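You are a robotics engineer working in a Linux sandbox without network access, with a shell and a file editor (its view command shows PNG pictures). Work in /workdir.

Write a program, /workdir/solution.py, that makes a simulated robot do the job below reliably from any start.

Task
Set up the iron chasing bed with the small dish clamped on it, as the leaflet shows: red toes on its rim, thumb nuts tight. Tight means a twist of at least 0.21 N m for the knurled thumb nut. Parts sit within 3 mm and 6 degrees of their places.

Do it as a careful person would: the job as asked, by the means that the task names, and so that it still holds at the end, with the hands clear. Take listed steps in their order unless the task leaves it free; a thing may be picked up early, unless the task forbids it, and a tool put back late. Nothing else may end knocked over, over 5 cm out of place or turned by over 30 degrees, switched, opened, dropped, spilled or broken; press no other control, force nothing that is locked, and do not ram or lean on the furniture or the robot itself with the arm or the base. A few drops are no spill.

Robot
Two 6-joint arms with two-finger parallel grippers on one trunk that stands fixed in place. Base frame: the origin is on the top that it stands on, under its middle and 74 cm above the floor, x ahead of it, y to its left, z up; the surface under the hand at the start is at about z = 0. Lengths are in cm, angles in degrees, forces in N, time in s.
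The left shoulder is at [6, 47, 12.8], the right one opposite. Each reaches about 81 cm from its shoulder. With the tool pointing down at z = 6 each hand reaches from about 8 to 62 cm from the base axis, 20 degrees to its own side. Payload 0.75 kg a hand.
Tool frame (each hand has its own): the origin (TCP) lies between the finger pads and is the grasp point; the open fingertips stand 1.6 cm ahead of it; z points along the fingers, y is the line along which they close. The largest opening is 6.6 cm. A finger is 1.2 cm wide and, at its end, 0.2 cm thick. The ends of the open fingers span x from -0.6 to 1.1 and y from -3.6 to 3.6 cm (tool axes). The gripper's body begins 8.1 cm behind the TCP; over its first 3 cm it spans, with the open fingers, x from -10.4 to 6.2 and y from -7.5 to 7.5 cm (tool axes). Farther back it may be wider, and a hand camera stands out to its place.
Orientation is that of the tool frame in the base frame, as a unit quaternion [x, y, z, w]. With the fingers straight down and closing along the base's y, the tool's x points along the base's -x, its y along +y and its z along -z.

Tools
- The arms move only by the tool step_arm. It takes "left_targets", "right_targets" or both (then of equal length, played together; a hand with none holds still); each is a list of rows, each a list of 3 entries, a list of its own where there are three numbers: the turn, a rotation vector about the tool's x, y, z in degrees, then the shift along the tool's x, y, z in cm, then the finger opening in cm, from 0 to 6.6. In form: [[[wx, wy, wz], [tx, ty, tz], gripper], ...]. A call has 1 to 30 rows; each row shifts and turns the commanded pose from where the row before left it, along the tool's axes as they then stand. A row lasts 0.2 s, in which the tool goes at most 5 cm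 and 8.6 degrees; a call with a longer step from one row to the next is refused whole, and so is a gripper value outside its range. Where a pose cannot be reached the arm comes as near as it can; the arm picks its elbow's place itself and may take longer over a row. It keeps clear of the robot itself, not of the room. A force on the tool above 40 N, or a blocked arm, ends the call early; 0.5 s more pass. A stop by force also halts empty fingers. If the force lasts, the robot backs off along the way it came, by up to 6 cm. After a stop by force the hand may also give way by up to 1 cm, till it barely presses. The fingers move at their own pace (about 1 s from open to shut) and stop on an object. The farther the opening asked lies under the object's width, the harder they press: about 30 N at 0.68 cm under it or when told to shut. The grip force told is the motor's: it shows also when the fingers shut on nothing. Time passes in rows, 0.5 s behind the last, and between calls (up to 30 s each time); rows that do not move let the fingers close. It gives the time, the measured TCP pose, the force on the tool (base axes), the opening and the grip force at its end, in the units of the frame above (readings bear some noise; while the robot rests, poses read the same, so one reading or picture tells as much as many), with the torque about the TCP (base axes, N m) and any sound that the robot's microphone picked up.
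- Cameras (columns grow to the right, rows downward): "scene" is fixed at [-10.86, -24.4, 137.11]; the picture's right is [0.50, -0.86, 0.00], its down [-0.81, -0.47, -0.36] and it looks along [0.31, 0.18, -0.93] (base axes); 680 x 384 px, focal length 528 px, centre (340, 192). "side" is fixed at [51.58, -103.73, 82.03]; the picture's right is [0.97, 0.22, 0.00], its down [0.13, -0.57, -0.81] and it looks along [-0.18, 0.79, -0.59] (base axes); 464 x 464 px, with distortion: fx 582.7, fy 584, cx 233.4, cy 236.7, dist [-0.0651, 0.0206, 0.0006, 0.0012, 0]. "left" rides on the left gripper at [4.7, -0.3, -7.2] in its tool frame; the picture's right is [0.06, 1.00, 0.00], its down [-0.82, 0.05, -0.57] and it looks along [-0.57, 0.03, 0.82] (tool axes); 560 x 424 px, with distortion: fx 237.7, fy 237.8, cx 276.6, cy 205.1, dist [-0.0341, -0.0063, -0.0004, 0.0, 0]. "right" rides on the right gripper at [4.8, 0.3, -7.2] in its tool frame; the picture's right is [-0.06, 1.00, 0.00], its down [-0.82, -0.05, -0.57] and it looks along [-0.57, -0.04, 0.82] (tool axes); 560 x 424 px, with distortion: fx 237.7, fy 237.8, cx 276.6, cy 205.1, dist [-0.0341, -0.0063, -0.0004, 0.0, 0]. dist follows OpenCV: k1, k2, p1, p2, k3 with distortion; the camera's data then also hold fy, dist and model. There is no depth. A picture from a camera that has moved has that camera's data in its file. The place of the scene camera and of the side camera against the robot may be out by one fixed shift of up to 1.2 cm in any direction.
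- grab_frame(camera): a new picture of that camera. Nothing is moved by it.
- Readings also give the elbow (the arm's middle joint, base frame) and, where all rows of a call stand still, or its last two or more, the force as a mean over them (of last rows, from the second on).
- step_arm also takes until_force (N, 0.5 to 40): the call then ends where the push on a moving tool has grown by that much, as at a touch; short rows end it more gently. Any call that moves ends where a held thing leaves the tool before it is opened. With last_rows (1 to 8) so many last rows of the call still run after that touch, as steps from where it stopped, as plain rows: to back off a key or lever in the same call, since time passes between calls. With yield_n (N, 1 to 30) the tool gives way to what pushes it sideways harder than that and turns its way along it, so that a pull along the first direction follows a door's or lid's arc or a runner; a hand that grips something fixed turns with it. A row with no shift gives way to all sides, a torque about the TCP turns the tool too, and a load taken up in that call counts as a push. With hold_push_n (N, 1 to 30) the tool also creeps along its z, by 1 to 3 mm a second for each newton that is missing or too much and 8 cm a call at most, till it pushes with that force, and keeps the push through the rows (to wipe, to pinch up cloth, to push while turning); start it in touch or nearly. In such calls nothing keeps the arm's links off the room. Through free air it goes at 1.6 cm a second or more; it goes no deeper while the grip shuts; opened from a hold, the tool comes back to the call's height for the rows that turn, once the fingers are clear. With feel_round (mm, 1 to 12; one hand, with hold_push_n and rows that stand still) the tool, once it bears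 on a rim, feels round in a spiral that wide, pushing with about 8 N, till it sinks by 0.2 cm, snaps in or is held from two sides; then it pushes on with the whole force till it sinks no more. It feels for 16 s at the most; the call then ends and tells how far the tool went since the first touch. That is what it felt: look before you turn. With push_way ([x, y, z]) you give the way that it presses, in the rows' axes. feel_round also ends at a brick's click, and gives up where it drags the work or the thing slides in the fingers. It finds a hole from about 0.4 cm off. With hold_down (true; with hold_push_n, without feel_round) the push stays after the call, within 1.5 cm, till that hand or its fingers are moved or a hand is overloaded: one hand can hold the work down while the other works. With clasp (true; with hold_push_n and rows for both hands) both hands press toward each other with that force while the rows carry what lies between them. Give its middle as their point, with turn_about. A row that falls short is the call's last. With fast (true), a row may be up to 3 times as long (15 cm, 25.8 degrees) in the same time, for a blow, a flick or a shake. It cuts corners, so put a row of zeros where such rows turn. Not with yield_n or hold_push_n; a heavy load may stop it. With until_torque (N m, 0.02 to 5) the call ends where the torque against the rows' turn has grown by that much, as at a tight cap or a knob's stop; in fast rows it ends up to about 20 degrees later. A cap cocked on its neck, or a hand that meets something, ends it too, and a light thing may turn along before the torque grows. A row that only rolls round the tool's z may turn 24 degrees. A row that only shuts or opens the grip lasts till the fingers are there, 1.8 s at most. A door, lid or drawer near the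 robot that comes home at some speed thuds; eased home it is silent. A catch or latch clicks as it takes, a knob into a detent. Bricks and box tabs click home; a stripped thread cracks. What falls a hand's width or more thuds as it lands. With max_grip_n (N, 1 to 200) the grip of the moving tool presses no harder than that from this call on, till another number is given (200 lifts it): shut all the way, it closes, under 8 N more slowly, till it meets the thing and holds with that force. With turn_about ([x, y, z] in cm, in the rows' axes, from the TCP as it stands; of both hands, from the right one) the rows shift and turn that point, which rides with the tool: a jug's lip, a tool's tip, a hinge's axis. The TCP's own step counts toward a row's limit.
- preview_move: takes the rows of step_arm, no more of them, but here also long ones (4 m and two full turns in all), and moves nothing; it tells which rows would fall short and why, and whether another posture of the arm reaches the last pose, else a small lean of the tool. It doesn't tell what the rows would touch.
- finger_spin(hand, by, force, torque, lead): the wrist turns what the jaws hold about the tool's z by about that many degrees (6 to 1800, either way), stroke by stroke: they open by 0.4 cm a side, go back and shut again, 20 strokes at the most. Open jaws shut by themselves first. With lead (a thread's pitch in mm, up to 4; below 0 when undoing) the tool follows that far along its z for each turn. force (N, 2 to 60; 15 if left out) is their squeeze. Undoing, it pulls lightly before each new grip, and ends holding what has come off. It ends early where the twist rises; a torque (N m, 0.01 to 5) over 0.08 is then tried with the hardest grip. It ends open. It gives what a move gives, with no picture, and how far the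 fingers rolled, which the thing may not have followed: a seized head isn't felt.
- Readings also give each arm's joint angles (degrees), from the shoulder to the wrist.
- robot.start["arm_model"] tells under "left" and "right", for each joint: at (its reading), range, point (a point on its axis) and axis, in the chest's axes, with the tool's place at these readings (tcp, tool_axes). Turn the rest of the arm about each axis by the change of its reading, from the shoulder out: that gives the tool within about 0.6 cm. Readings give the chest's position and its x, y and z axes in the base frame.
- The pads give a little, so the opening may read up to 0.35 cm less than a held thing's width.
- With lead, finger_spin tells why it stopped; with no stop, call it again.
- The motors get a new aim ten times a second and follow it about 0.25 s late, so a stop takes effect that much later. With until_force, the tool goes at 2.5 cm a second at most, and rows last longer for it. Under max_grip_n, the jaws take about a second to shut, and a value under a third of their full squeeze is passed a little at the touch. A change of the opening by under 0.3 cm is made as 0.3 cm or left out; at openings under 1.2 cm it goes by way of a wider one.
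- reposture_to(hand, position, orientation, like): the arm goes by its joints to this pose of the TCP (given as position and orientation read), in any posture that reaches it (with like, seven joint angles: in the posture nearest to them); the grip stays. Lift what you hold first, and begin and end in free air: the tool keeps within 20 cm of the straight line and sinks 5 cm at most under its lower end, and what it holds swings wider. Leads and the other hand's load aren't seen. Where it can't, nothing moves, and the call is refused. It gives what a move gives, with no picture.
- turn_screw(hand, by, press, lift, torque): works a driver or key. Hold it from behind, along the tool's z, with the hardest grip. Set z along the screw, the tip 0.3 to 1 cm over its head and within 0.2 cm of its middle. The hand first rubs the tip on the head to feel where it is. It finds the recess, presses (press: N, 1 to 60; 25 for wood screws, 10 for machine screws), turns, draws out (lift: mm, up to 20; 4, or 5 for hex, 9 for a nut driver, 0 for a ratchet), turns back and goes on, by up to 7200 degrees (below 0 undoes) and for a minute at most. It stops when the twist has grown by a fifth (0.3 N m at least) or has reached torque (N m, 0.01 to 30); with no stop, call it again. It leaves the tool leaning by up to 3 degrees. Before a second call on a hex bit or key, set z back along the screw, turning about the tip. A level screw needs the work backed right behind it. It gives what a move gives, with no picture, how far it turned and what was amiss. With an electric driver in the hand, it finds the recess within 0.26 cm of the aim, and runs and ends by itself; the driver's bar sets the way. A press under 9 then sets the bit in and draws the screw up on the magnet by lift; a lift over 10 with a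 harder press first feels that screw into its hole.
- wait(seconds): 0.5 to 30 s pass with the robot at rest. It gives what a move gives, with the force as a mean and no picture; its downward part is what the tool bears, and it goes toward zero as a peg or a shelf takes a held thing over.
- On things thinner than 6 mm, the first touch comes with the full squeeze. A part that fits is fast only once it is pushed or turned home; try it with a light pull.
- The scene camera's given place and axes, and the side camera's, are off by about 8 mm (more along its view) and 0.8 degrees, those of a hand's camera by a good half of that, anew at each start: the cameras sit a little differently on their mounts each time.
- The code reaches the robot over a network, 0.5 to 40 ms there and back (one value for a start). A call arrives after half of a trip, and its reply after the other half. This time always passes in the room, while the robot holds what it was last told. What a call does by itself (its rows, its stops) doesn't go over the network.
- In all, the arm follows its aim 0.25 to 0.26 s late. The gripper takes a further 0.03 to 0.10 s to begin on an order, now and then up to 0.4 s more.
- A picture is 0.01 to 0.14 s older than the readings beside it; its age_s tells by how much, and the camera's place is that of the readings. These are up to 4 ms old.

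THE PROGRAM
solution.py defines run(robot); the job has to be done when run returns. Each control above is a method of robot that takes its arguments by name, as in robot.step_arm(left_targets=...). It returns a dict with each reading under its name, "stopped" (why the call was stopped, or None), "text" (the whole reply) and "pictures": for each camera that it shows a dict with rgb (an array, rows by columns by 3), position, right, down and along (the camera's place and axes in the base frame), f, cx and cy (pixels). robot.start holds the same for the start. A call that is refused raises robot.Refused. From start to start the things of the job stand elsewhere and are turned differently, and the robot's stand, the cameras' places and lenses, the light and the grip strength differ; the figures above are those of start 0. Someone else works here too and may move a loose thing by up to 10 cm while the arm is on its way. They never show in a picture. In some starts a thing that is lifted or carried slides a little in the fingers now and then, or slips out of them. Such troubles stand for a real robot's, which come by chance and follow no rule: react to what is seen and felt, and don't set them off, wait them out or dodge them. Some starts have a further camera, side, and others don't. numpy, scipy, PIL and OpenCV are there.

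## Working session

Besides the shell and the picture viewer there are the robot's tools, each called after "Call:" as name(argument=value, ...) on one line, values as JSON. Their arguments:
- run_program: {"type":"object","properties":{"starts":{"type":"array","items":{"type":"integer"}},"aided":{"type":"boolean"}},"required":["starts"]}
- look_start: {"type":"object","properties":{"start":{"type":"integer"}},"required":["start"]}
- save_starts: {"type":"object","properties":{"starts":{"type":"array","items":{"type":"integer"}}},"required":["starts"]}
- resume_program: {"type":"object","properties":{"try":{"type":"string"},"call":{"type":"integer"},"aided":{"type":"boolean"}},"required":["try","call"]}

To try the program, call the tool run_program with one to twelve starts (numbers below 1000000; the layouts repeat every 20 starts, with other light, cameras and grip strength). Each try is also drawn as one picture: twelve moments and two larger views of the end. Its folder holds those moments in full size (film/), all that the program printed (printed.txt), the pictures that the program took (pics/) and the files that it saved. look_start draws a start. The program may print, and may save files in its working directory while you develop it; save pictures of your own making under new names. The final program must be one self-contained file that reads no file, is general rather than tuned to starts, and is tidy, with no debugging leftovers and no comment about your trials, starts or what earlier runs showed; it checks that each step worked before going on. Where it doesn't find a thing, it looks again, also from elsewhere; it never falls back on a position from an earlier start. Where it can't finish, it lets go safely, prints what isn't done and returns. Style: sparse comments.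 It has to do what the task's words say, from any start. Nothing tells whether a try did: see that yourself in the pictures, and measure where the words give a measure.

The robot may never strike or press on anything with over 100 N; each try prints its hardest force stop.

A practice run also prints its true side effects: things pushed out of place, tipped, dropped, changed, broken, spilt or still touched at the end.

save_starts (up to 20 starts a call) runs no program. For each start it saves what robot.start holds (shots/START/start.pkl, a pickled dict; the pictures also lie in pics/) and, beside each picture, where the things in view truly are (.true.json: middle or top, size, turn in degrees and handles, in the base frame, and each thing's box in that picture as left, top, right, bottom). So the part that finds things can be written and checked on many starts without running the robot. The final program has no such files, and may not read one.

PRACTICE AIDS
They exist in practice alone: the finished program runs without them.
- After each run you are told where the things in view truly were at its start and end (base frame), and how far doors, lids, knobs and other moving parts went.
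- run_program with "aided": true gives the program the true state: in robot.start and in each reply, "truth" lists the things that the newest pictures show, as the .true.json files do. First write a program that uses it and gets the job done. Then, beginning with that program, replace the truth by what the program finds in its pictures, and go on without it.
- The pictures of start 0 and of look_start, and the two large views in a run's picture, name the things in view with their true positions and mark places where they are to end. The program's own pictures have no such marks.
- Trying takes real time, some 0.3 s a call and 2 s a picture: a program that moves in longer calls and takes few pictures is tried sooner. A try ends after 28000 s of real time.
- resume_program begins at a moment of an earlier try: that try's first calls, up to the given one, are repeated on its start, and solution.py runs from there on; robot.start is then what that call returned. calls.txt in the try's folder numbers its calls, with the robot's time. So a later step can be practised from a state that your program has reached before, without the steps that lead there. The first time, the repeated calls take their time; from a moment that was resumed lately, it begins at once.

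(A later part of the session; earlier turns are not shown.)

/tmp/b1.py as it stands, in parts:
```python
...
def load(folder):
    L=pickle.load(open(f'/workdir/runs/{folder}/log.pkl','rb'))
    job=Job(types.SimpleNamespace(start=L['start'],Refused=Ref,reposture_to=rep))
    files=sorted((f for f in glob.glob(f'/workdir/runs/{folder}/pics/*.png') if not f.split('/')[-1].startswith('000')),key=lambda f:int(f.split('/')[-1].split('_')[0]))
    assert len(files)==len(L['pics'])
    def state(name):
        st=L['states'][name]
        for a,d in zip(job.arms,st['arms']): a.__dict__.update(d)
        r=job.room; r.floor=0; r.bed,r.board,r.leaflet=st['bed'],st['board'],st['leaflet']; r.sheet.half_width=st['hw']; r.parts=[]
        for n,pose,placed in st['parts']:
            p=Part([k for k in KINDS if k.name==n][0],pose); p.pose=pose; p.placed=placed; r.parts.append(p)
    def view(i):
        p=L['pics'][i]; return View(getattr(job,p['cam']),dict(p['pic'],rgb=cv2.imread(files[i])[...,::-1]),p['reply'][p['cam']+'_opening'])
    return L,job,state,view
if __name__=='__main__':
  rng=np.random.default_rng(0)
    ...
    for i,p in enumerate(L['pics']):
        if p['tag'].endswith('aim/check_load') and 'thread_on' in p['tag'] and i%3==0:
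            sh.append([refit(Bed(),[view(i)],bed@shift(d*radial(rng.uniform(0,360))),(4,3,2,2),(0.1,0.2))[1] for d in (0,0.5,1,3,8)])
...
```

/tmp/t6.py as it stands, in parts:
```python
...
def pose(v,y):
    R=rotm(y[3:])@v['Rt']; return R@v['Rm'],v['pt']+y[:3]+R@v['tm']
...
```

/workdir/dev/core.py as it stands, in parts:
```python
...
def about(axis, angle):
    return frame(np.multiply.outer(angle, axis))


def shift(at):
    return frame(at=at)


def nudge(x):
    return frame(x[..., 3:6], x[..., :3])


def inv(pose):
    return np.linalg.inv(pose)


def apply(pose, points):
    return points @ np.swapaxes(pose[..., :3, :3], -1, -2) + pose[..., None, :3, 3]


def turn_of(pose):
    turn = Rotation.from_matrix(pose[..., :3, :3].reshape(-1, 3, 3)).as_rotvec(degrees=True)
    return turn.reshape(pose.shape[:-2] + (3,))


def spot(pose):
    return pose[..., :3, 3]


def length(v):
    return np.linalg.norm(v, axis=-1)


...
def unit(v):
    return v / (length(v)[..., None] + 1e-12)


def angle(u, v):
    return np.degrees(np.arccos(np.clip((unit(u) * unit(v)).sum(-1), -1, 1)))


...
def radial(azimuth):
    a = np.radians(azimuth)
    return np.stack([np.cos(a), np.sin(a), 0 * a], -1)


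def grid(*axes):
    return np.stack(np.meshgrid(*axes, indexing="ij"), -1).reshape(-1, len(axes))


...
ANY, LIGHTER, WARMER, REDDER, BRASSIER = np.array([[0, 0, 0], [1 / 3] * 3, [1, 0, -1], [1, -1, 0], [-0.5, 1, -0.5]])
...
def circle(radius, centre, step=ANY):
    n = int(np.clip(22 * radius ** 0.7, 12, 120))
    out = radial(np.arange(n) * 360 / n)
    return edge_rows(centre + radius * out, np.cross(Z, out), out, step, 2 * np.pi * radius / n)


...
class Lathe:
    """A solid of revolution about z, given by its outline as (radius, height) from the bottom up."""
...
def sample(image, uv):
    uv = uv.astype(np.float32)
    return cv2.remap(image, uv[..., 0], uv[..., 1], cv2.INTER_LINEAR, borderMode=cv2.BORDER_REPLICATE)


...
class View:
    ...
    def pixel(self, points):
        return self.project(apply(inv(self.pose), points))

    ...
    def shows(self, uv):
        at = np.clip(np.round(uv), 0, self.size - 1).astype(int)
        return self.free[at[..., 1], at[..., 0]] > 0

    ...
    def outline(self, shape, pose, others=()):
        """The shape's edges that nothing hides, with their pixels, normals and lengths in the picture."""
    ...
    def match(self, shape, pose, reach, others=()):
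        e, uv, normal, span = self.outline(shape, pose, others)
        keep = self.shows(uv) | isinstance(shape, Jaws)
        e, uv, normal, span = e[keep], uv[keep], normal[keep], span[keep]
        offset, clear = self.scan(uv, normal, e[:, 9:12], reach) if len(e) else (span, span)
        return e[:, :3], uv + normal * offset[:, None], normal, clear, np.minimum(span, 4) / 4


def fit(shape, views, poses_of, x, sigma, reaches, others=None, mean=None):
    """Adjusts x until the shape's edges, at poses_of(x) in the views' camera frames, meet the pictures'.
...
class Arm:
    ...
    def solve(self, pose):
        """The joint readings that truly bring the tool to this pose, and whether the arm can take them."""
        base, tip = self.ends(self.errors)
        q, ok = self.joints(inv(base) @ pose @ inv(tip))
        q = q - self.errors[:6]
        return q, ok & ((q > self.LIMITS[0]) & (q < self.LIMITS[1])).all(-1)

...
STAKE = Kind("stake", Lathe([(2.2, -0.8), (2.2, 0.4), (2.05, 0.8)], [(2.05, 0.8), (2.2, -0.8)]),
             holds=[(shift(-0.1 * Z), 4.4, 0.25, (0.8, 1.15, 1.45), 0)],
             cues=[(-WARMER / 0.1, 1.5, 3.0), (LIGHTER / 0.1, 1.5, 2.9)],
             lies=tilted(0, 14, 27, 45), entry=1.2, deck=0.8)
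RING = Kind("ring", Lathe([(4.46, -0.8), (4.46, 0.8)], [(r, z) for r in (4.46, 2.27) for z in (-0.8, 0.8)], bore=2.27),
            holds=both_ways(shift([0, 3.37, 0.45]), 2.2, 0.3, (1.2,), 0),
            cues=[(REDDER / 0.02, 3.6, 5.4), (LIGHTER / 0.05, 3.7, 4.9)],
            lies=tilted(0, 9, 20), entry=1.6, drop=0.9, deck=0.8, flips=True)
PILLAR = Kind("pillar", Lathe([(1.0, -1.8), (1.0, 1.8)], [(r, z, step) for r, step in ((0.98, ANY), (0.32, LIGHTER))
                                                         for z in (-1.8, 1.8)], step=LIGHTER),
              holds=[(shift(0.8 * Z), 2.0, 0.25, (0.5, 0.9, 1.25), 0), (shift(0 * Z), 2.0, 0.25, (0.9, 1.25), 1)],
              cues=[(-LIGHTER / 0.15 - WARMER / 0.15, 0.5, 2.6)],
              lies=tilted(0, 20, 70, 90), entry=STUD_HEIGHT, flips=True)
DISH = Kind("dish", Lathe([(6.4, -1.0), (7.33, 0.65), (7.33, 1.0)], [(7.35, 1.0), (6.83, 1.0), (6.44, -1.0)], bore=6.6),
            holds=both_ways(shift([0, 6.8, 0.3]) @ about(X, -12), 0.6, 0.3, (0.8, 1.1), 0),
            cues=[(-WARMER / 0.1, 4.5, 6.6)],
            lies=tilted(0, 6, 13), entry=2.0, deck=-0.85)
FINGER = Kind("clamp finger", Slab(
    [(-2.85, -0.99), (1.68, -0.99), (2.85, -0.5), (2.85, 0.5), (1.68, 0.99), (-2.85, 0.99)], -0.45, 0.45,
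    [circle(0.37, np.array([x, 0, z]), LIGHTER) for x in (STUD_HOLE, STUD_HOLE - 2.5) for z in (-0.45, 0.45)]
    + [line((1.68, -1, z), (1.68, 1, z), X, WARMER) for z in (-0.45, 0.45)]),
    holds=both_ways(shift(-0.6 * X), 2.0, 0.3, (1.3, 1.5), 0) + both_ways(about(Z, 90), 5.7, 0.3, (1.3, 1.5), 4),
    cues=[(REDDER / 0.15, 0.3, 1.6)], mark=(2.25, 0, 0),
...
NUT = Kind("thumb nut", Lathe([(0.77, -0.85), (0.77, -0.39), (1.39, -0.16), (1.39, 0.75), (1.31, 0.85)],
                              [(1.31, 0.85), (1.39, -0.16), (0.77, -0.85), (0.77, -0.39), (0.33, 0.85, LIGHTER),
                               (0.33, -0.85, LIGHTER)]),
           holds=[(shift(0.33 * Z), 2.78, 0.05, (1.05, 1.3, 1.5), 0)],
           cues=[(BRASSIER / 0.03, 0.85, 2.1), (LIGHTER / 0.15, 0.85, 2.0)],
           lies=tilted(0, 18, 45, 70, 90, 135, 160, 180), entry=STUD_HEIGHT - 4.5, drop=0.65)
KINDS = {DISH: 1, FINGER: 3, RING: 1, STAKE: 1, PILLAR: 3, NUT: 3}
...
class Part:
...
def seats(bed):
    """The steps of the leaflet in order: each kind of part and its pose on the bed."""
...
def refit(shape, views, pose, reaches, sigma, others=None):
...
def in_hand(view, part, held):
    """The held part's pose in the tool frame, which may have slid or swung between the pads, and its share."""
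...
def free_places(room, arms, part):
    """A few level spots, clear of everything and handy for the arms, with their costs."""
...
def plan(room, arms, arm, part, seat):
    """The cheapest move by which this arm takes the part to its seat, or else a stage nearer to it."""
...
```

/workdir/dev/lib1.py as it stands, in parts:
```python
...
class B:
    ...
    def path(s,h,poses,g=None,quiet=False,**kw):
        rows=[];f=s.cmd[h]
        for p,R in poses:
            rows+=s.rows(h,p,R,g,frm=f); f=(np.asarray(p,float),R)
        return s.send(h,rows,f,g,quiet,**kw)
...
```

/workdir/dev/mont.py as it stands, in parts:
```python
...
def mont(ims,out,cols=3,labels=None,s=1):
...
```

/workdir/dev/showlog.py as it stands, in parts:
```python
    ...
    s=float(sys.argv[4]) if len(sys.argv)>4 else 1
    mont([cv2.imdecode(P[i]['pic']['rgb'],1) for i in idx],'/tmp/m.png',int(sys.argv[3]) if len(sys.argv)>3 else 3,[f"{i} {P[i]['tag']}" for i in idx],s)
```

```bash
cd /workdir; cat > /tmp/p1.py <<'E'
import sys; sys.path.insert(0,'/tmp')
from b1 import *
import core
L,job,state,view=load('024_start322'); state('end')
room=job.room
print([(p.kind.name,spot(p.pose).round(1),p.placed) for p in room.parts]); print(spot(room.board),turn_of(room.board))
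part=[p for p in room.parts if p.kind is PILLAR and abs(p.pose[2,2])<0.5][0]; print(part.pose)
seat=seats(room.bed)[3][1]; print(spot(seat))
M=core.Move
class Mv(M):
    def __init__(s,*a):
        M.__init__(s,*a); P=s.part.pose@s.pick; D=s.goal@s.grasp
        print('   ',s.arm.side,round(s.cost,1),s.final,'to',spot(s.goal),'tilt',angle(s.goal[:3,2],Z).round(),angle(P[:3,2],-Z).round(),angle(D[:3,2],-Z).round(),s.arm.solve(P)[0].round())
core.Move=Mv
for arm in job.arms:
    print(arm.side,arm.barred,free_places(room,{arm},part),free_places(room,set(job.arms),part)); plan(room,job.arms,arm,part,seat)
E
OMP_NUM_THREADS=1 python3 /tmp/p1.py
```

```text
[('dish', array([28.3, 32. ,  2.2]), False), ('clamp finger', array([ 27.8, -20.1,   1.5]), False), ('clamp finger', array([ 32.9, -29.1,   1.4]), False), ('ring', array([31.8,  2.3,  3.6]), True), ('pillar', array([40.2,  2.3,  4.6]), True), ('pillar', array([13.6, -4.5,  0.9]), False), ('pillar', array([15.7, 25.9,  1.9]), False), ('thumb nut', array([ 13.4, -15.5,   0.9]), False), ('thumb nut', array([ 20.3, -22.6,   1.9]), False), ('thumb nut', array([ 18.3, -36.8,   1.3]), False), ('clamp finger', array([ 47.3, -29.8,   1. ]), False), ('stake', array([31.8,  2.3,  3.6]), True)]
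[31.98  2.62  0.  ] [ 0.    0.   -0.64]
[[ 0.   -0.26  0.97 13.56]
 [ 0.    0.97  0.26 -4.48]
 [-1.    0.    0.    0.89]
 [ 0.    0.    0.    1.  ]]
[27.65  9.66  4.6 ]
left [] [(array([13.5, -4.5,  0. ]), np.float64(0.061545310999258133)), (array([12.,  6.,  0.]), np.float64(0.3900039596580566)), (array([ 9. , 10.5,  0. ]), np.float64(0.5219995644513223)), (array([13.5, 13.5,  0. ]), np.float64(0.5993639882258162))] [(array([13.5, -4.5,  0. ]), np.float64(0.061545310999258133)), (array([12.,  6.,  0.]), np.float64(0.3988187495950561)), (array([ 9. , -7.5,  0. ]), np.float64(1.4757871819616235)), (array([ 9. , 10.5,  0. ]), np.float64(2.2255624670203025))]
    left inf False to [13.5 -4.5  1.8] tilt 0.0 37.0 53.0 [-67.  55.  60. -36.  78. 108.]
    left 24.5 False to [13.5 -4.5  1. ] tilt 90.0 7.0 8.0 [-78.  51.  60.  -6.  73.  86.]
    left 27.5 False to [12.   6.   1.8] tilt 0.0 37.0 53.0 [-67.  55.  60. -36.  78. 108.]
    left 25.2 False to [12.  6.  1.] tilt 90.0 0.0 0.0 [-80.  52.  59.   2.  74. -99.]
    left 25.8 False to [ 9.  10.5  1.8] tilt 0.0 37.0 53.0 [-67.  55.  60. -36.  78. 108.]
    left 25.5 False to [ 9.  10.5  1. ] tilt 90.0 7.0 8.0 [-77.  51.  60.  -6.  73. -93.]
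    left 25.7 False to [13.5 13.5  1.8] tilt 0.0 37.0 53.0 [-67.  55.  60. -36.  78. 108.]
    left 25.1 False to [13.5 13.5  1. ] tilt 90.0 0.0 0.0 [-80.  52.  59.   2.  74. -99.]
right [] [(array([13.5, -6. ,  0. ]), np.float64(0.05068149979600876)), (array([12.,  6.,  0.]), np.float64(0.3988187495950561)), (array([ 9., -9.,  0.]), np.float64(0.7028344018159188)), (array([13.5,  0. ,  0. ]), np.float64(0.770783166982863))] [(array([13.5, -4.5,  0. ]), np.float64(0.061545310999258133)), (array([12.,  6.,  0.]), np.float64(0.3988187495950561)), (array([ 9. , -7.5,  0. ]), np.float64(1.4757871819616235)), (array([ 9. , 10.5,  0. ]), np.float64(2.2255624670203025))]
    right 27.7 False to [13.5 -4.5  1.8] tilt 0.0 37.0 53.0 [  66.   51.   67.   29.   88. -138.]
    right 24.2 False to [13.5 -4.5  1. ] tilt 90.0 0.0 0.0 [79. 36. 85.  1. 60. 62.]
    right inf False to [12.   6.   1.8] tilt 0.0 37.0 53.0 [  66.   51.   68.   29.   88. -139.]
    right 24.7 False to [12.  6.  1.] tilt 90.0 0.0 0.0 [79. 36. 85.  1. 60. 62.]
    right 27.6 False to [ 9.  -7.5  1.8] tilt 0.0 37.0 53.0 [  66.   51.   67.   29.   88. -138.]
    right 27.1 False to [ 9.  -7.5  1. ] tilt 90.0 7.0 8.0 [76. 38. 82.  9. 65. 55.]
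    right inf False to [ 9.  10.5  1.8] tilt 0.0 37.0 53.0 [  66.   51.   68.   29.   88. -139.]
    right 28.5 False to [ 9.  10.5  1. ] tilt 90.0 0.0 0.0 [79. 36. 85.  1. 60. 62.]
```

```bash
cd /workdir; cat dev/src/c_view.py; sed -n 60,120p dev/src/b_shapes.py; grep -n "^[A-Z_, ]* = " dev/src/a_geo.py; grep -n "def nudge" -A4 dev/src/*.py
```

```text
# ---------------------------------------------------------------- pictures

MARCH = np.r_[0.06, 0.15, 0.3, np.arange(0.5, 14, 0.4)]


def sample(image, uv):
    uv = uv.astype(np.float32)
    return cv2.remap(image, uv[..., 0], uv[..., 1], cv2.INTER_LINEAR, borderMode=cv2.BORDER_REPLICATE)


def camera_of(picture):
    pose = shift(picture["position"])
    axes = np.array([picture["right"], picture["down"], picture["along"]]).T
    pose[:3, :3] = Rotation.from_matrix(axes).as_matrix()
    return pose


class View:
    """A hand camera picture together with the arm's joint readings."""

    def __init__(self, arm, picture, opening):
        self.arm, self.opening = arm, opening
        self.q = arm.joints(camera_of(picture) @ inv(arm.told_mount))[0]
        self.f = np.array([picture["f"], picture.get("fy", picture["f"])])
        self.c = np.array([picture["cx"], picture["cy"]])
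        self.dist = np.array(picture.get("dist", np.zeros(5)), float)
        self.image = cv2.GaussianBlur(np.float32(picture["rgb"]), (0, 0), 0.6)
        self.size = np.array(self.image.shape[1::-1])
        self.update()

    def update(self):
        self.pose = self.arm.tool(self.q) @ self.arm.mount
        self.free = np.zeros(self.size[::-1], np.uint8)
        self.free[4:-4, 4:-4] = 1
        w, h = self.size
        for side, rim in zip(Jaws(self.opening).sides, (2 * w, -w)):
            a, b, c, d = self.project(apply(inv(self.arm.mount), side))
            outline = np.int32([a, b, d, (d[0], h), (rim, h), (rim, c[1] - 12), c - (0, 2)])
            cv2.fillPoly(self.free, [outline], 0)
            cv2.polylines(self.free, [outline], True, 0, 5)

    def project(self, p):
        a = p[..., :2] / np.maximum(p[..., 2:], 0.05)
        k1, k2, p1, p2, k3 = self.dist
        r2 = np.minimum((a * a).sum(-1, keepdims=True), 3)
        scale = 1 + r2 * (k1 + r2 * (k2 + r2 * k3)) + 2 * (a @ [p2, p1])[..., None]
        return (a * scale + r2 * [p2, p1]) * self.f + self.c

    def pixel(self, points):
        return self.project(apply(inv(self.pose), points))

    def rays(self, uv):
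        k = np.array([[self.f[0], 0, self.c[0]], [0, self.f[1], self.c[1]], [0, 0, 1]])
        a = cv2.undistortPoints(np.reshape(uv, (-1, 1, 2)).astype(float), k, self.dist).reshape(-1, 2)
        return unit(np.c_[a, np.ones(len(a))] @ self.pose[:3, :3].T)

    def colour(self, points):
        return np.log(sample(self.image, self.pixel(points)) + 10) - self.arm.grey

    def shows(self, uv):
        at = np.clip(np.round(uv), 0, self.size - 1).astype(int)
        return self.free[at[..., 1], at[..., 0]] > 0

    def cover(self, points, cameras=None):
        """How well the points are seen, from 0 to 1, by this camera or by one like it at other poses."""
        cameras = self.pose if cameras is None else cameras
        local, rays = apply(inv(cameras), points), spot(cameras)[..., None, :] - points
        seen = self.shows(self.project(local)) & (local[..., 2] > 4) & (angle(rays, Z) < 55)
        return seen * np.minimum(27 / length(rays), 1) ** 2

    def outline(self, shape, pose, others=()):
        """The shape's edges that nothing hides, with their pixels, normals and lengths in the picture."""
        eye = spot(inv(pose))
        e = shape.edges(eye)
        way = unit(eye - e[:, :3])[:, None]
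        seen = shape.gap(e[:, None, :3] + way * MARCH[:12, None]).min(1) > -0.015
        for other, place in others:
            ray = apply(inv(place) @ pose, e[:, None, :3] + way * MARCH[:, None])
            seen &= other.gap(ray).min(1) > 0.05
        e = e[seen]
        uv, ahead, beside = self.project(apply(pose, e[:, :3] + 0.01 * np.stack([0 * e[:, :3], e[:, 3:6], e[:, 6:9]])))
        normal = unit(ahead - uv)[:, ::-1] * [-1, 1]
        normal *= np.where((normal * (beside - uv)).sum(1) < 0, -1, 1)[:, None]
        return e, uv, normal, length(ahead - uv) * 100 * e[:, 12]

    def scan(self, uv, normal, step, reach):
        """The offset along each normal of the clearest edge within reach, and how clear it is."""
        k = np.arange(-reach - 1, reach + 1.01, 0.5)
        lanes = uv[:, None] + normal[:, None] * k[:, None]
        profile = sum(sample(self.image, lanes + j * normal[:, None, ::-1] * [-1, 1]) for j in (-1, 0, 1)) / 3
        slope, level = profile[:, 2:] - profile[:, :-2], profile[:, 1:-1] + 25
        signed = step.any(1)[:, None]
        contrast = np.where(signed, (slope / level * step[:, None]).sum(2), length(slope / level) / 1.6)
        rise = np.where(signed & (abs(step.sum(1, keepdims=True)) < 0.1), contrast, length(slope))
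        low, mid, high = rise[:, :-2], rise[:, 1:-1], rise[:, 2:]
        offset = k[2:-2] + 0.25 * (low - high) / np.minimum(low - 2 * mid + high, -1e-6)
        contrast = np.maximum(contrast[:, 1:-1], 0) * (mid >= low) * (mid >= high)
        best = np.argmax(np.sqrt(contrast) * np.exp(-0.5 * (k[2:-2] / (reach * 0.7 + 0.4)) ** 2), 1)
        offset, contrast = (a[np.arange(len(uv)), best] for a in (offset, contrast))
        return np.where(contrast > 0, offset, 0), contrast ** 2 / (contrast ** 2 + 0.05 ** 2)

    def sweep(self, shape, lie, middles):
        """The amount of edge found, and looked for, with the shape moved to each of these places."""
        middle = middles[len(middles) // 2]
        e, uv, normal, span = self.outline(shape, inv(self.pose) @ shift(middle) @ lie)
        if not len(e):
            return np.zeros((2, len(middles)))
        uv = uv + (self.pixel(middles) - self.pixel(middle[None]))[:, None]
        normal = normal * max(0.15 * self.f[0] / length(spot(self.pose) - middle), 1.3)
        change = np.log((sample(self.image, uv + normal) + 25) / (sample(self.image, uv - normal) + 25))
        contrast = np.where(e[:, 9:12].any(1), np.maximum((change * e[:, 9:12]).sum(-1), 0), length(change) / 1.6)
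        weight = self.shows(uv) * np.minimum(span, 4) / 4
        return np.array([(weight * contrast ** 2 / (contrast ** 2 + 0.15 ** 2)).sum(1), weight.sum(1)])

    def match(self, shape, pose, reach, others=()):
        e, uv, normal, span = self.outline(shape, pose, others)
        keep = self.shows(uv) | isinstance(shape, Jaws)
        e, uv, normal, span = e[keep], uv[keep], normal[keep], span[keep]
        offset, clear = self.scan(uv, normal, e[:, 9:12], reach) if len(e) else (span, span)
        return e[:, :3], uv + normal * offset[:, None], normal, clear, np.minimum(span, 4) / 4


def fit(shape, views, poses_of, x, sigma, reaches, others=None, mean=None):
    """Adjusts x until the shape's edges, at poses_of(x) in the views' camera frames, meet the pictures'.

    Gives x and the share of the edges that were found.
    """
    x = np.array(x, float)
    mean = x.copy() if mean is None else mean
    prior = np.diag(1 / np.square(sigma))
    for reach in reaches:
        poses = poses_of(x + 1e-3 * np.eye(len(x) + 1, len(x), -1))
        errors, clear, weight = [], [], []
        for i, view in enumerate(views):
            near = [(s, inv(view.pose) @ place) for s, place in others or ()]
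            points, uv, normal, c, w = view.match(shape, poses[0, i], reach, near)
            errors.append(((view.project(apply(poses[:, i], points)) - uv) * normal).sum(-1))
            clear.append(c)
            weight.append(w)
        errors, clear, weight = np.hstack(errors), np.hstack(clear), np.hstack(weight)
        slope, change = (errors[1:] - errors[0]).T / 1e-3, np.zeros(len(x))
        for _ in range(5):
            miss = errors[0] + slope @ change
            w = clear * weight / (1 + (miss / (0.25 * reach + 0.1)) ** 2)
            information = slope.T @ (slope * w[:, None]) + prior
            change = -np.linalg.solve(information, slope.T @ (w * errors[0]) + prior @ (x - mean))
        x += change
    found = (weight * clear * np.exp(-(miss / 0.9) ** 2)).sum()
    return x, found / (weight.sum() + 3)
        self.rims = np.vstack([line(a + z * Z, b + z * Z, n, step) for z in (bottom, top)
                               for a, b, n in zip(self.corners, ends, self.normals)] + list(marks))
        self.hull = np.vstack([c + z * Z for z in (bottom, top) for c in (self.corners, (self.corners + ends) / 2)])

    def gap(self, p):
        side = (p @ self.normals.T - (self.corners * self.normals).sum(1)).max(-1)
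        return np.maximum(side, np.maximum(self.bottom - p[..., 2], p[..., 2] - self.top))

    def edges(self, eye):
        return self.rims


class Bed:
    """The disc with its pins; the origin is the middle of its face and x runs through a stud."""
    disc = Lathe([(12.2, -1.8), (12.08, 0)], [(12.08, 0, WARMER)])
    boss = Lathe([(0.5, 0), (0.5, 1.2)], [(0.42, 1.2)])
    stud = Lathe([(0.29, 0), (0.29, STUD_HEIGHT - 0.1)], [(0.22, STUD_HEIGHT)])
    guide = Lathe([(0.28, 0), (0.28, GUIDE_HEIGHT - 0.1)], [(0.2, GUIDE_HEIGHT)])

    def __init__(self, with_pins=True):
        self.pins = [(self.boss, np.zeros(3))] * with_pins
        for out in radial(np.arange(3 * with_pins) * 120):
            self.pins += [(self.stud, STUD_RADIUS * out), (self.guide, GUIDE_RADIUS * out)]

    def gap(self, p):
        return self.disc.gap(p)

    def edges(self, eye):
        rim = self.disc.rims.copy()
        facing = ((eye - rim[:, :3]) * rim[:, 6:9]).sum(1) / eye[2]
        rim[facing > 0, 9:12] = -LIGHTER
        rows = [rim[(facing < 0) | (facing > 0.25)]]
        for pin, foot in self.pins:
            e = pin.edges(eye - foot)
            e = e[(e[:, 2] > 0.8) & (e[:, 6:9] @ unit((eye - foot) * [1, 1, 0]) < 0.2)]
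            e[:, :3] += foot
            rows.append(e)
        return np.vstack(rows)


class Jaws:
    """The fingers' outline in the tool frame: the tip's two corners and a point up each side."""
    corners = np.array([[0.822, 0.032, 1.793], [-0.176, 0.0, 1.712], [1.788, 2.333, -3.199], [-2.537, 0.669, -4.73]])

    def __init__(self, opening):
        self.sides = [(self.corners + Y * opening / 2) * [1, s, 1] for s in (1, -1)]

    def gap(self, p):
        return np.ones(p.shape[:-1])

    def edges(self, eye):
        rows = []
        for (a, b, c, d), s in zip(self.sides, (1, -1)):
            rows += [line(a + 0.03 * (c - a), a + 0.9 * (c - a), Z, LIGHTER, 22),
                     line(b + 0.03 * (d - b), b + 0.9 * (d - b), -s * Y, LIGHTER, 22),
                     line(a + 0.2 * (b - a), a + 0.8 * (b - a), Z - s * Y, LIGHTER, 8)]
        return np.vstack(rows)
16:X, Y, Z = np.eye(3)
17:BOARD_TOP, BED_TOP, TALLEST = 1.0, 2.8, 4.7
18:STUD_RADIUS, GUIDE_RADIUS, STUD_HEIGHT, GUIDE_HEIGHT = 8.4, 10.9, 5.72, 4.85
19:WIDE = 6.6
21:FIRM, ENOUGH = 0.33, 0.27
106:DOWN, YAWS = about(Y, 180.0), about(Z, np.arange(0, 360, 15.0))
dev/src/a_geo.py:52:def nudge(x):
dev/src/a_geo.py-53-    return frame(x[..., 3:6], x[..., :3])
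dev/src/a_geo.py-54-
dev/src/a_geo.py-55-
dev/src/a_geo.py-56-def inv(pose):
```

```bash
cd /workdir; ls runs | cut -d_ -f1 | uniq -c | tail -n 14; cat > /tmp/ih.py <<'E'
import sys; sys.path.insert(0,'/tmp')
from b1 import *
import os
NAMES={'stake':STAKE,'ring':RING,'pillar':PILLAR,'dish':DISH,'finger':FINGER,'nut':NUT}
def cases(folders,kinds):
    for folder in folders:
        if not os.path.exists(f'/workdir/runs/{folder}/log.pkl') or int(folder.split('start')[1])%10==8: continue
        try: L,job,state,view=load(folder); state('0')
        except Exception as e: print(folder,repr(e)); continue
        c,yaw=L['states']['0']['tb']; bed=job.room.bed; d=(turn_of(bed)[2]-(yaw+90)+60)%120-60
        W=shift(spot(bed)*[1,1,0])@about(Z,d)@shift(-c*[1,1,0])
        for i,p in enumerate(L['pics']):
            if p['tag'].endswith('check_load') and p['load'] and p['load'][0] in kinds:
                kind=[k for k in KINDS if k.name==p['load'][0]][0]; v=view(i); tool=v.arm.tool(v.q)
                T=[(apply(W,np.array([t['centre']],float))[0],t['tilt']) for t in p['truth'] if NAMES.get(t['name'].split()[-1]) is kind]
                if not T: continue
                t=min(T,key=lambda t:length(t[0]-spot(tool@p['load'][1])))
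                yield folder,p['n'],v,Part(kind,np.eye(4)),p['load'][1],tool,t
def draw(v,shape,held,col=(0,255,0),im=None):
    im=np.uint8(np.clip(cv2.resize(v.image,None,fx=2,fy=2),0,255)) if im is None else im
    e,uv,n,s=v.outline(shape,inv(v.arm.mount)@held)
    for u in uv[v.shows(uv)]: cv2.circle(im,tuple(np.int32(u*2+0.5)),1,col,-1)
    return im
if __name__=='__main__':
    from mont import mont
    ims=[]; lab=[]
    for folder,n,v,part,held,tool,t in cases(['024_start325','024_start329','024_start337','024_start321'],['dish']):
        h,sh=in_hand(v,part,held); e=spot(tool@h)-t[0]; print(folder,n,round(sh,2),e,angle((tool@h)[:3,2],Z).round(),t[1])
        if (folder,n) in(('024_start325',271),('024_start329',278),('024_start337',286),('024_start321',269)): ims.append(draw(v,part.shape,h)); lab.append(f'{folder} {n} {e}')
    mont(ims,'/tmp/m.png',2,lab,0.85)
E
OMP_NUM_THREADS=1 python3 /tmp/ih.py
```

```text
      3 011
      2 012
      2 013
      1 014
      1 015
      6 016
      1 017
     12 018
     12 019
      1 020
      1 021
     12 022
      1 023
     12 024
024_start325 271 0.62 [-0.11 -0.27  1.11] 6.0 4
024_start325 278 0.78 [-0.04 -0.19 -0.04] 2.0 0
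024_start329 278 0.51 [-0.14 -0.14  1.24] 6.0 3
024_start329 284 0.48 [-0.24  0.07  1.71] 10.0 0
024_start329 286 0.53 [-0.25 -0.24  1.26] 1.0 9
024_start329 297 0.55 [-0.1  -0.09  0.99] 7.0 0
024_start329 299 0.59 [-0.05 -0.24  1.08] 3.0 6
024_start329 302 0.75 [-0.01 -0.12  0.08] 0.0 0
024_start337 286 0.56 [ 0.26 -0.03  1.13] 6.0 4
024_start337 297 0.66 [ 0.11 -0.02  0.09] 1.0 0
024_start321 269 0.51 [-0.06 -0.07 -0.  ] 5.0 5
024_start321 278 0.57 [-0.01 -0.11 -0.04] 1.0 1
```

View /tmp/m.png

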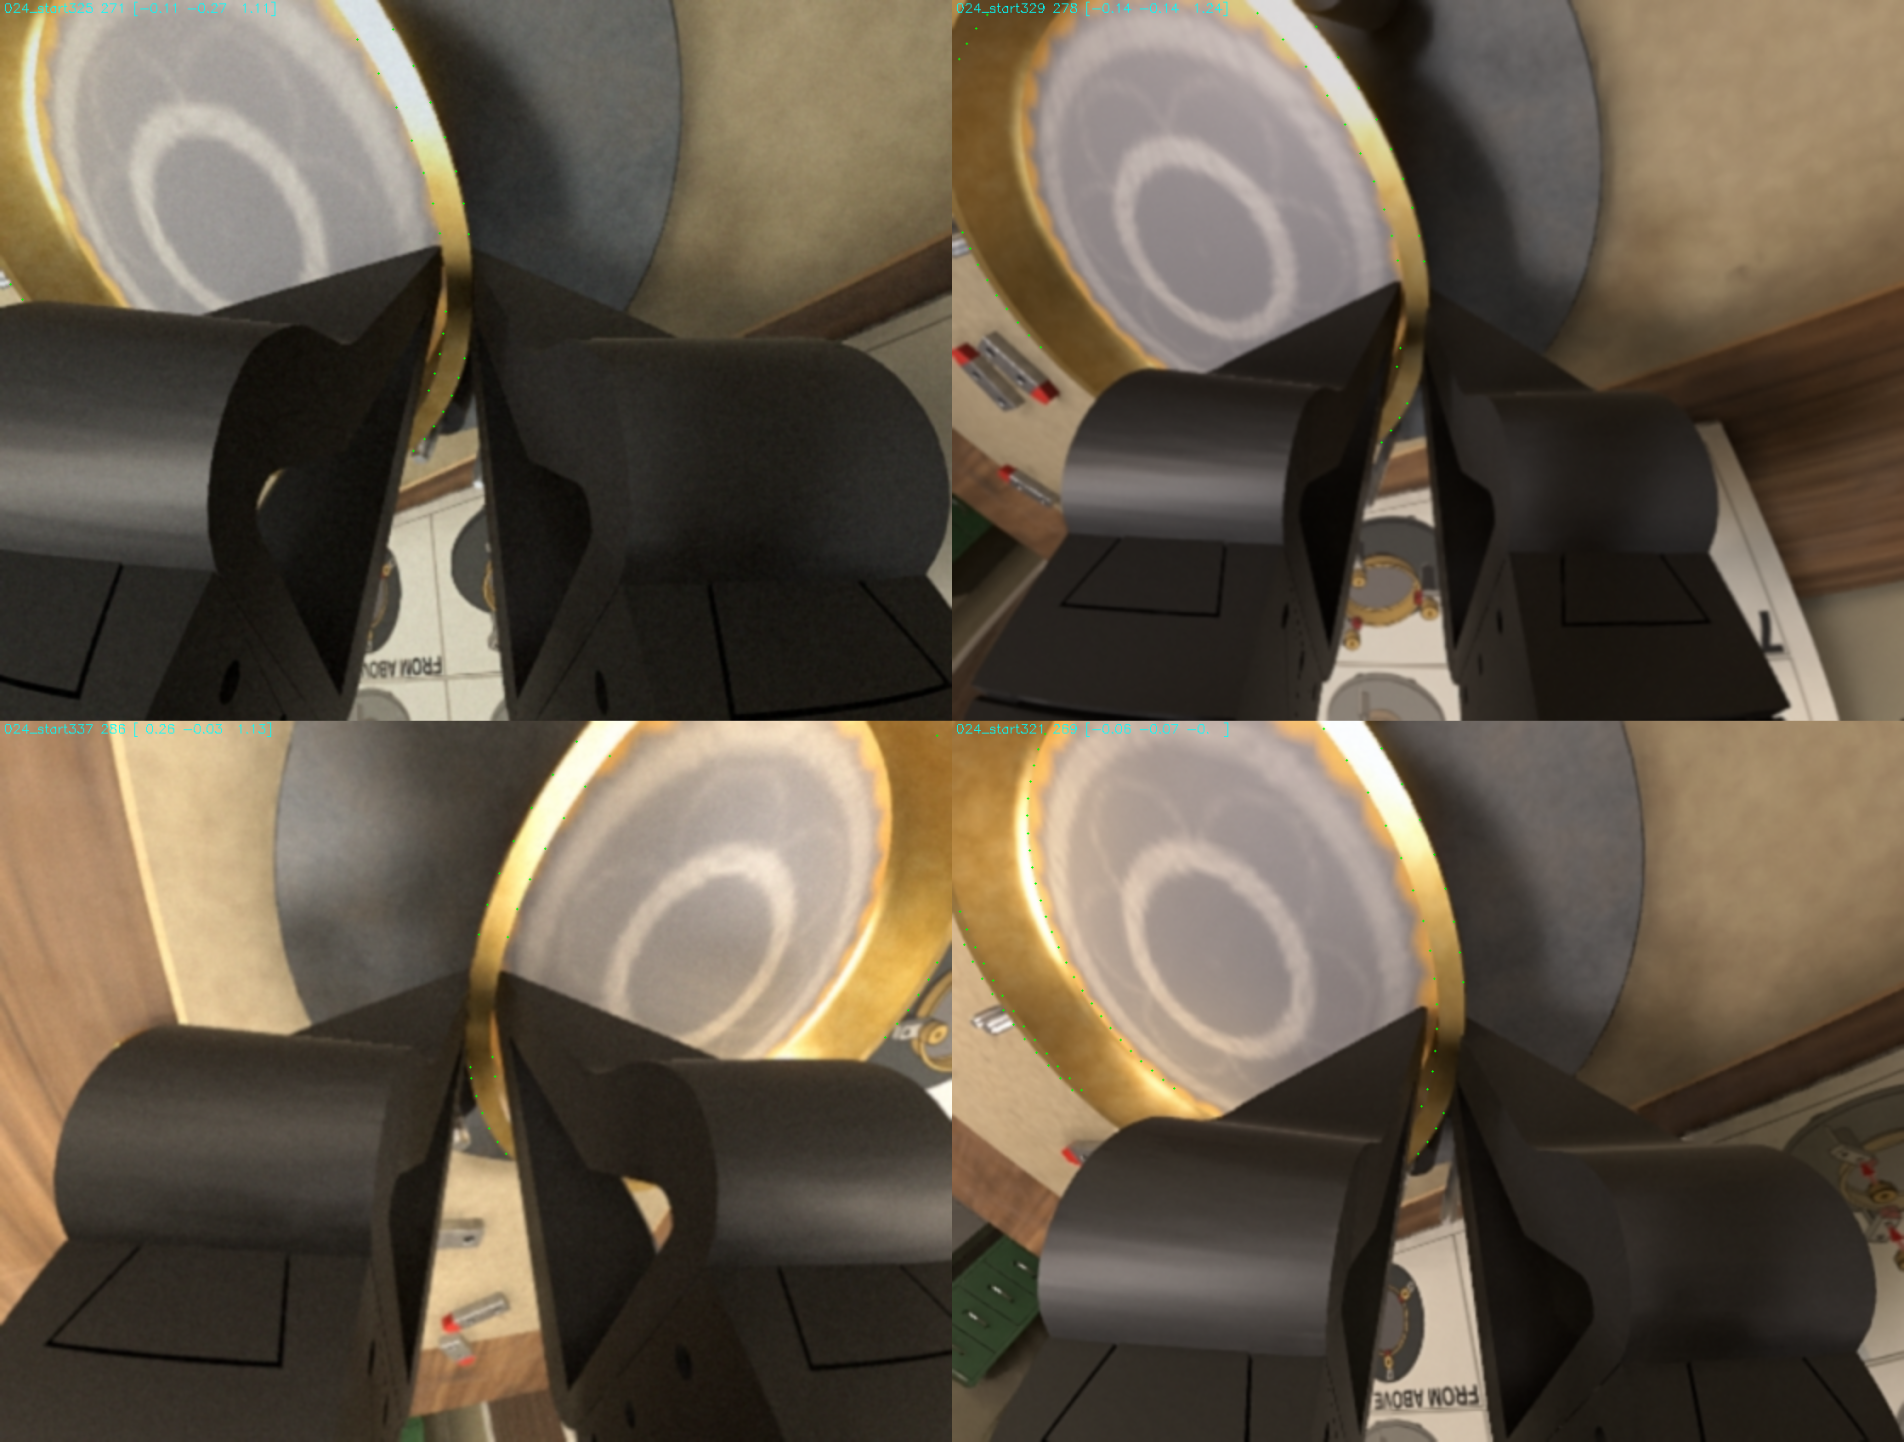

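```bash
cd /workdir; cat > /tmp/d1.py <<'E'
import sys; sys.path.insert(0,'/tmp')
from b1 import *
R=np.arange(5.2,6.7,0.05); H=np.arange(-1.1,0.0,0.05); S=np.zeros((len(H),len(R)))
for folder in ['024_start320','024_start321','024_start323','024_start325','024_start329','024_start335','024_start336','024_start337']:
    L,job,state,view=load(folder); state('6')
    idx=[i for i,p in enumerate(L['pics']) if p['tag'].endswith('centre_dish')][-3:]; views=[view(i) for i in idx]
    dish=[p for p in job.room.parts if p.kind is DISH][0]
    pose,sh=refit(DISH.shape,views,dish.pose,(7,4,2,2),(0.3,3)); print(folder,sh,spot(pose)-spot(dish.pose))
    for v in views:
        out=radial(np.arange(0,360,2.)); eye=spot(inv(pose)@v.pose)
        for a,h in enumerate(H):
            pts=R[:,None,None]*out+h*Z
            far=(out@unit(eye*[1,1,0]))<0.3
            ok=v.shows(v.pixel(apply(pose,pts.reshape(-1,3)))).reshape(len(R),-1).all(0)&far
            if not ok.any(): continue
            c=lambda d:np.log(sample(v.image,v.pixel(apply(pose,(pts+d*out).reshape(-1,3))).reshape(len(R),-1,2))+25)@WARMER
            S[a]+=((c(0.06)-c(-0.06))[:,ok]).sum(1)
for a,h in enumerate(H): print(round(h,2),R[S[a].argmax()].round(2),S[a].max().round())
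E
OMP_NUM_THREADS=1 python3 /tmp/d1.py
```

```text
024_start320 0.6128384966437775 [ 0.01  0.03 -0.02]
024_start321 0.6084807308384207 [-0.03  0.02 -0.05]
024_start323 0.5582791619404925 [0.13 0.04 0.01]
024_start325 0.5887672991377584 [-0.1  -0.04 -0.03]
024_start329 0.5770019136638282 [0.08 0.1  0.02]
024_start335 0.6076051375250952 [-0.04 -0.02 -0.02]
024_start336 0.5541767628843195 [-0.06  0.05 -0.02]
024_start337 0.571578294086311 [ 0.01 -0.05  0.  ]
-1.1 6.05 314.0
-1.05 6.0 318.0
-1.0 6.0 321.0
-0.95 5.95 322.0
-0.9 5.95 326.0
-0.85 5.95 325.0
-0.8 5.9 328.0
-0.75 5.9 327.0
-0.7 5.85 327.0
-0.65 5.85 326.0
-0.6 5.8 324.0
-0.55 5.8 323.0
-0.5 5.75 319.0
-0.45 5.75 317.0
-0.4 5.7 312.0
-0.35 5.7 310.0
-0.3 5.7 304.0
-0.25 5.65 301.0
-0.2 5.65 295.0
-0.15 5.6 292.0
-0.1 5.6 286.0
-0.05 5.55 281.0
```

```bash
cd /workdir; cat > /tmp/d2.py <<'E'
import sys; sys.path.insert(0,'/tmp')
from ih import *
import core
old=DISH.shape; new=Lathe([(6.4, -1.0), (7.33, 0.65), (7.33, 1.0)], [(7.35, 1.0), (6.83, 1.0), (6.44, -1.0),(5.9,-0.8,WARMER)], bore=6.6)
folders=sorted(f for f in os.listdir('/workdir/runs') if f[:3] in sys.argv[1:])
for folder,n,v,part,held,tool,t in cases(folders,['dish']):
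    out=f'{folder} {n}'
    for shape in(old,new):
        part.shape=shape; h,sh=in_hand(v,part,held); e=spot(tool@h)-t[0]; out+=f' | {sh:.2f} {e} {angle((tool@h)[:3,2],Z):.0f}/{t[1]}'
    print(out,flush=True)
E
(OMP_NUM_THREADS=1 python3 /tmp/d2.py 024 018 > /tmp/o1.txt &  OMP_NUM_THREADS=1 python3 /tmp/d2.py 022 > /tmp/o2.txt; wait); cat /tmp/o1.txt /tmp/o2.txt
```

```text
018_start205 371 | 0.47 [ 0.14 -0.01  0.22] 7/9 | 0.38 [ 0.13 -0.    0.24] 7/9
018_start205 384 | 0.73 [ 0.12 -0.04  0.04] 0/0 | 0.59 [ 0.11 -0.04  0.04] 0/0
018_start207 265 | 0.59 [ 0.13  0.05 -0.15] 7/8 | 0.51 [ 0.12  0.04 -0.15] 8/8
018_start207 277 | 0.65 [ 0.12  0.01 -0.04] 0/0 | 0.57 [ 0.12  0.01 -0.05] 0/0
018_start209 276 | 0.42 [-0.09 -0.31  1.16] 5/5 | 0.37 [ 0.13 -0.18  0.01] 5/5
018_start209 282 | 0.37 [-0.09 -0.31 -0.27] 1/2 | 0.31 [-0.02 -0.15  0.09] 2/2
018_start210 312 | 0.65 [ 0.07 -0.   -0.02] 4/5 | 0.55 [ 0.07 -0.   -0.03] 5/5
018_start210 319 | 0.70 [ 0.1  -0.06  0.03] 1/0 | 0.57 [ 0.1  -0.06  0.02] 1/0
018_start211 297 | 0.36 [-0.05 -0.02 -0.06] 5/5 | 0.49 [ 0.01 -0.06 -0.02] 5/5
018_start211 305 | 0.63 [0.05 0.01 0.06] 2/2 | 0.49 [0.07 0.02 0.01] 2/2
018_start212 297 | 0.57 [-0.12 -0.24  1.17] 6/4 | 0.35 [-0.11 -0.24  1.16] 6/4
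018_start212 310 | 0.51 [-0.19  0.    1.41] 9/1 | 0.38 [-0.25  0.03  1.47] 9/1
018_start212 312 | 0.59 [-0.08 -0.3   1.07] 3/7 | 0.35 [-0.14 -0.24  1.04] 2/7
018_start212 316 | 0.70 [ 0.04 -0.18 -0.17] 1/2 | 0.48 [-0.02 -0.14  0.04] 1/2
018_start213 278 | 0.63 [ 0.11 -0.07  0.08] 4/4 | 0.55 [ 0.11 -0.06  0.07] 4/4
018_start213 284 | 0.63 [ 0.1  -0.07 -0.03] 1/1 | 0.52 [ 0.09 -0.06 -0.03] 1/1
018_start214 271 | 0.59 [-0.03 -0.22 -0.15] 6/6 | 0.50 [-0.03 -0.22 -0.17] 6/6
018_start214 284 | 0.66 [-0.02 -0.18 -0.03] 1/1 | 0.54 [-0.02 -0.18 -0.03] 1/1
018_start215 258 | 0.62 [-0.    0.01 -0.06] 7/7 | 0.50 [-0.    0.   -0.07] 7/7
018_start215 265 | 0.63 [0.06 0.02 0.04] 2/2 | 0.51 [0.07 0.02 0.01] 2/2
018_start219 269 | 0.57 [-0.18 -0.18  1.05] 5/4 | 0.42 [-0.03 -0.06  0.03] 5/4
018_start219 279 | 0.68 [-0.09 -0.07  0.01] 2/2 | 0.43 [-0.09 -0.08 -0.03] 2/2
024_start320 326 | 0.63 [-0.03  0.03  0.06] 5/5 | 0.44 [-0.05  0.07 -0.05] 6/5
024_start320 339 | 0.65 [0.01 0.04 0.16] 2/2 | 0.44 [-0.01  0.03  0.07] 2/2
024_start321 269 | 0.51 [-0.06 -0.07 -0.  ] 5/5 | 0.45 [-0.06 -0.06 -0.01] 5/5
024_start321 278 | 0.57 [-0.01 -0.11 -0.04] 1/1 | 0.49 [-0.   -0.1  -0.04] 1/1
024_start323 459 | 0.53 [ 0.01 -0.19  0.01] 4/3 | 0.46 [ 0.01 -0.18 -0.  ] 4/3
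024_start323 465 | 0.60 [-0.02 -0.22  0.01] 1/1 | 0.48 [-0.02 -0.22 -0.01] 1/1
024_start325 271 | 0.62 [-0.11 -0.27  1.11] 6/4 | 0.44 [-0.11 -0.27  1.11] 6/4
024_start325 278 | 0.78 [-0.04 -0.19 -0.04] 2/0 | 0.60 [-0.05 -0.17 -0.03] 1/0
024_start329 278 | 0.51 [-0.14 -0.14  1.24] 6/3 | 0.44 [ 0.   -0.04  0.02] 4/3
024_start329 284 | 0.48 [-0.24  0.07  1.71] 10/0 | 0.35 [-0.24  0.07  1.69] 10/0
024_start329 286 | 0.53 [-0.25 -0.24  1.26] 1/9 | 0.30 [-0.35 -0.15  2.42] 10/9
024_start329 297 | 0.55 [-0.1  -0.09  0.99] 7/0 | 0.38 [-0.19  0.03  1.66] 10/0
024_start329 299 | 0.59 [-0.05 -0.24  1.08] 3/6 | 0.36 [-0.17 -0.14  2.1 ] 10/6
024_start329 302 | 0.75 [-0.01 -0.12  0.08] 0/0 | 0.53 [ 0.01 -0.14  0.03] 0/0
024_start335 322 | 0.64 [ 0.03  0.1  -0.05] 4/5 | 0.55 [ 0.03  0.1  -0.06] 4/5
024_start335 333 | 0.72 [-0.01  0.01  0.04] 0/0 | 0.61 [-0.01  0.01  0.03] 0/0
024_start336 374 | 0.50 [ 0.17 -0.01  0.11] 2/4 | 0.35 [ 0.16 -0.01  0.13] 2/4
024_start336 384 | 0.56 [ 0.1  -0.02  0.01] 0/1 | 0.42 [ 0.09 -0.01  0.01] 0/1
024_start337 286 | 0.56 [ 0.26 -0.03  1.13] 6/4 | 0.50 [ 0.07 -0.03  0.03] 4/4
024_start337 297 | 0.66 [ 0.11 -0.02  0.09] 1/0 | 0.48 [0.11 0.   0.11] 1/0
022_start302 343 | 0.51 [ 0.01 -0.16 -0.02] 6/6 | 0.40 [ 0.   -0.15 -0.01] 6/6
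022_start302 348 | 0.52 [ 0.   -0.07  0.11] 1/0 | 0.39 [-0.01 -0.05  0.03] 0/0
022_start306 287 | 0.53 [-0.07 -0.13  0.08] 2/4 | 0.39 [-0.04 -0.08 -0.04] 4/4
022_start306 292 | 0.65 [ 0.01 -0.13 -0.01] 0/0 | 0.45 [ 0.01 -0.11 -0.03] 0/0
022_start307 259 | 0.59 [0.17 0.08 1.15] 5/4 | 0.36 [0.02 0.02 0.05] 5/4
022_start307 273 | 0.67 [ 0.1  -0.09  0.03] 5/6 | 0.47 [ 0.09 -0.09  0.02] 5/6
022_start307 276 | 0.64 [ 0.07 -0.06 -0.02] 0/1 | 0.43 [ 0.07 -0.07 -0.04] 0/1
022_start310 315 | 0.50 [ 0.12 -0.06  0.12] 3/4 | 0.52 [ 0.07 -0.03  0.04] 4/4
022_start310 326 | 0.68 [ 0.15  0.02 -0.02] 1/0 | 0.54 [ 0.14  0.02 -0.02] 0/0
022_start311 305 | 0.64 [0.08 0.05 0.01] 7/7 | 0.54 [0.07 0.05 0.01] 7/7
022_start311 312 | 0.69 [0.03 0.04 0.06] 0/0 | 0.58 [0.03 0.04 0.06] 0/0
022_start312 300 | 0.69 [0.05 0.02 0.02] 5/5 | 0.59 [ 0.05  0.03 -0.01] 5/5
022_start312 306 | 0.70 [0.14 0.09 0.05] 1/1 | 0.60 [0.14 0.09 0.05] 1/1
022_start313 268 | 0.66 [ 0.13 -0.07  0.  ] 4/4 | 0.60 [ 0.14 -0.08 -0.01] 4/4
022_start313 277 | 0.68 [ 0.14 -0.    0.01] 1/1 | 0.59 [ 0.14 -0.    0.01] 1/1
022_start314 281 | 0.59 [-0.04 -0.15 -0.1 ] 5/6 | 0.45 [-0.04 -0.15 -0.12] 5/6
022_start314 294 | 0.65 [-0.01 -0.18 -0.06] 0/0 | 0.50 [-0.01 -0.17 -0.05] 0/0
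022_start316 302 | 0.44 [-0.24 -0.17  1.18] 7/4 | 0.39 [ 0.   -0.06  0.05] 4/4
022_start316 311 | 0.35 [-0.23 -0.12  1.28] 7/2 | 0.35 [-0.14 -0.26 -0.49] 2/2
022_start316 313 | 0.51 [-0.18 -0.27  1.27] 2/9 | 0.27 [-0.37 -0.2   2.12] 7/9
022_start316 317 | 0.70 [-0.02 -0.05  0.01] 1/0 | 0.43 [-0.29  0.05  1.51] 9/0
022_start333 284 | 0.56 [ 0.13 -0.04  0.06] 4/4 | 0.46 [ 0.12 -0.04  0.05] 4/4
022_start333 290 | 0.59 [ 0.16 -0.03  0.03] 1/1 | 0.49 [ 0.17 -0.04 -0.01] 2/1
```

```bash
cd /workdir; cat > /tmp/d3.py <<'E'
import sys; sys.path.insert(0,'/tmp')
from ih import *
def allfits(view,part,held):
    sigma = np.array([0.3, 0.06, 0.3, 8 if part.kind is DISH else 2, 10, 2]); out=[]
    for stage,(xs,zs,swings) in enumerate((([0, -0.4, 0.4],[0, -0.4, 0.4], [0, -14, 14]), ([0, -0.9, 0.9],[0, -0.9, 0.9], [0, -22, 22, -40, 40]),([0,-0.5,0.5],[1.3,1.7,2.1],[0,-14,14]))):
        if stage and part.kind is DISH: break
        for start in grid(xs, [0], zs, [0, -6, 6] if part.kind is DISH else [0], swings, [0]):
            x,sh=fit(part.shape, [view], lambda x: (inv(view.arm.mount) @ nudge(x) @ held)[:, None], start, sigma / 2,(6, 4, 2, 2), mean=start * 0.8)
            w=view.match(part.shape,inv(view.arm.mount)@nudge(x)@held,2)[4].sum()
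            out.append((stage,sh,w,length(x/sigma),*x))
    return np.array(out)
folders=sorted(f for f in os.listdir('/workdir/runs') if f[:3] in sys.argv[2:]); R=[]
for folder,n,v,part,held,tool,t in cases(folders,[k.name for k in KINDS]):
    F=allfits(v,part,held); P=tool@nudge(F[:,4:])@held
    R.append(dict(f=folder,n=n,kind=part.kind.name,F=F,err=spot(P)-t[0],tilt=angle(P[:,:3,2],Z),tt=t[1]))
pickle.dump(R,open(sys.argv[1],'wb'))
E
time (OMP_NUM_THREADS=1 timeout 570 python3 /tmp/d3.py /tmp/r1.pkl 024 &  OMP_NUM_THREADS=1 timeout 570 python3 /tmp/d3.py /tmp/r2.pkl 022; wait); ls -la /tmp/r?.pkl
```

```text
-rw-r--r-- 1 agent agent 3192277 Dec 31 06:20 /tmp/r1.pkl
-rw-r--r-- 1 agent agent 3365847 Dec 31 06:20 /tmp/r2.pkl
real	1m48.882s
user	3m29.615s
sys	0m0.510s
```

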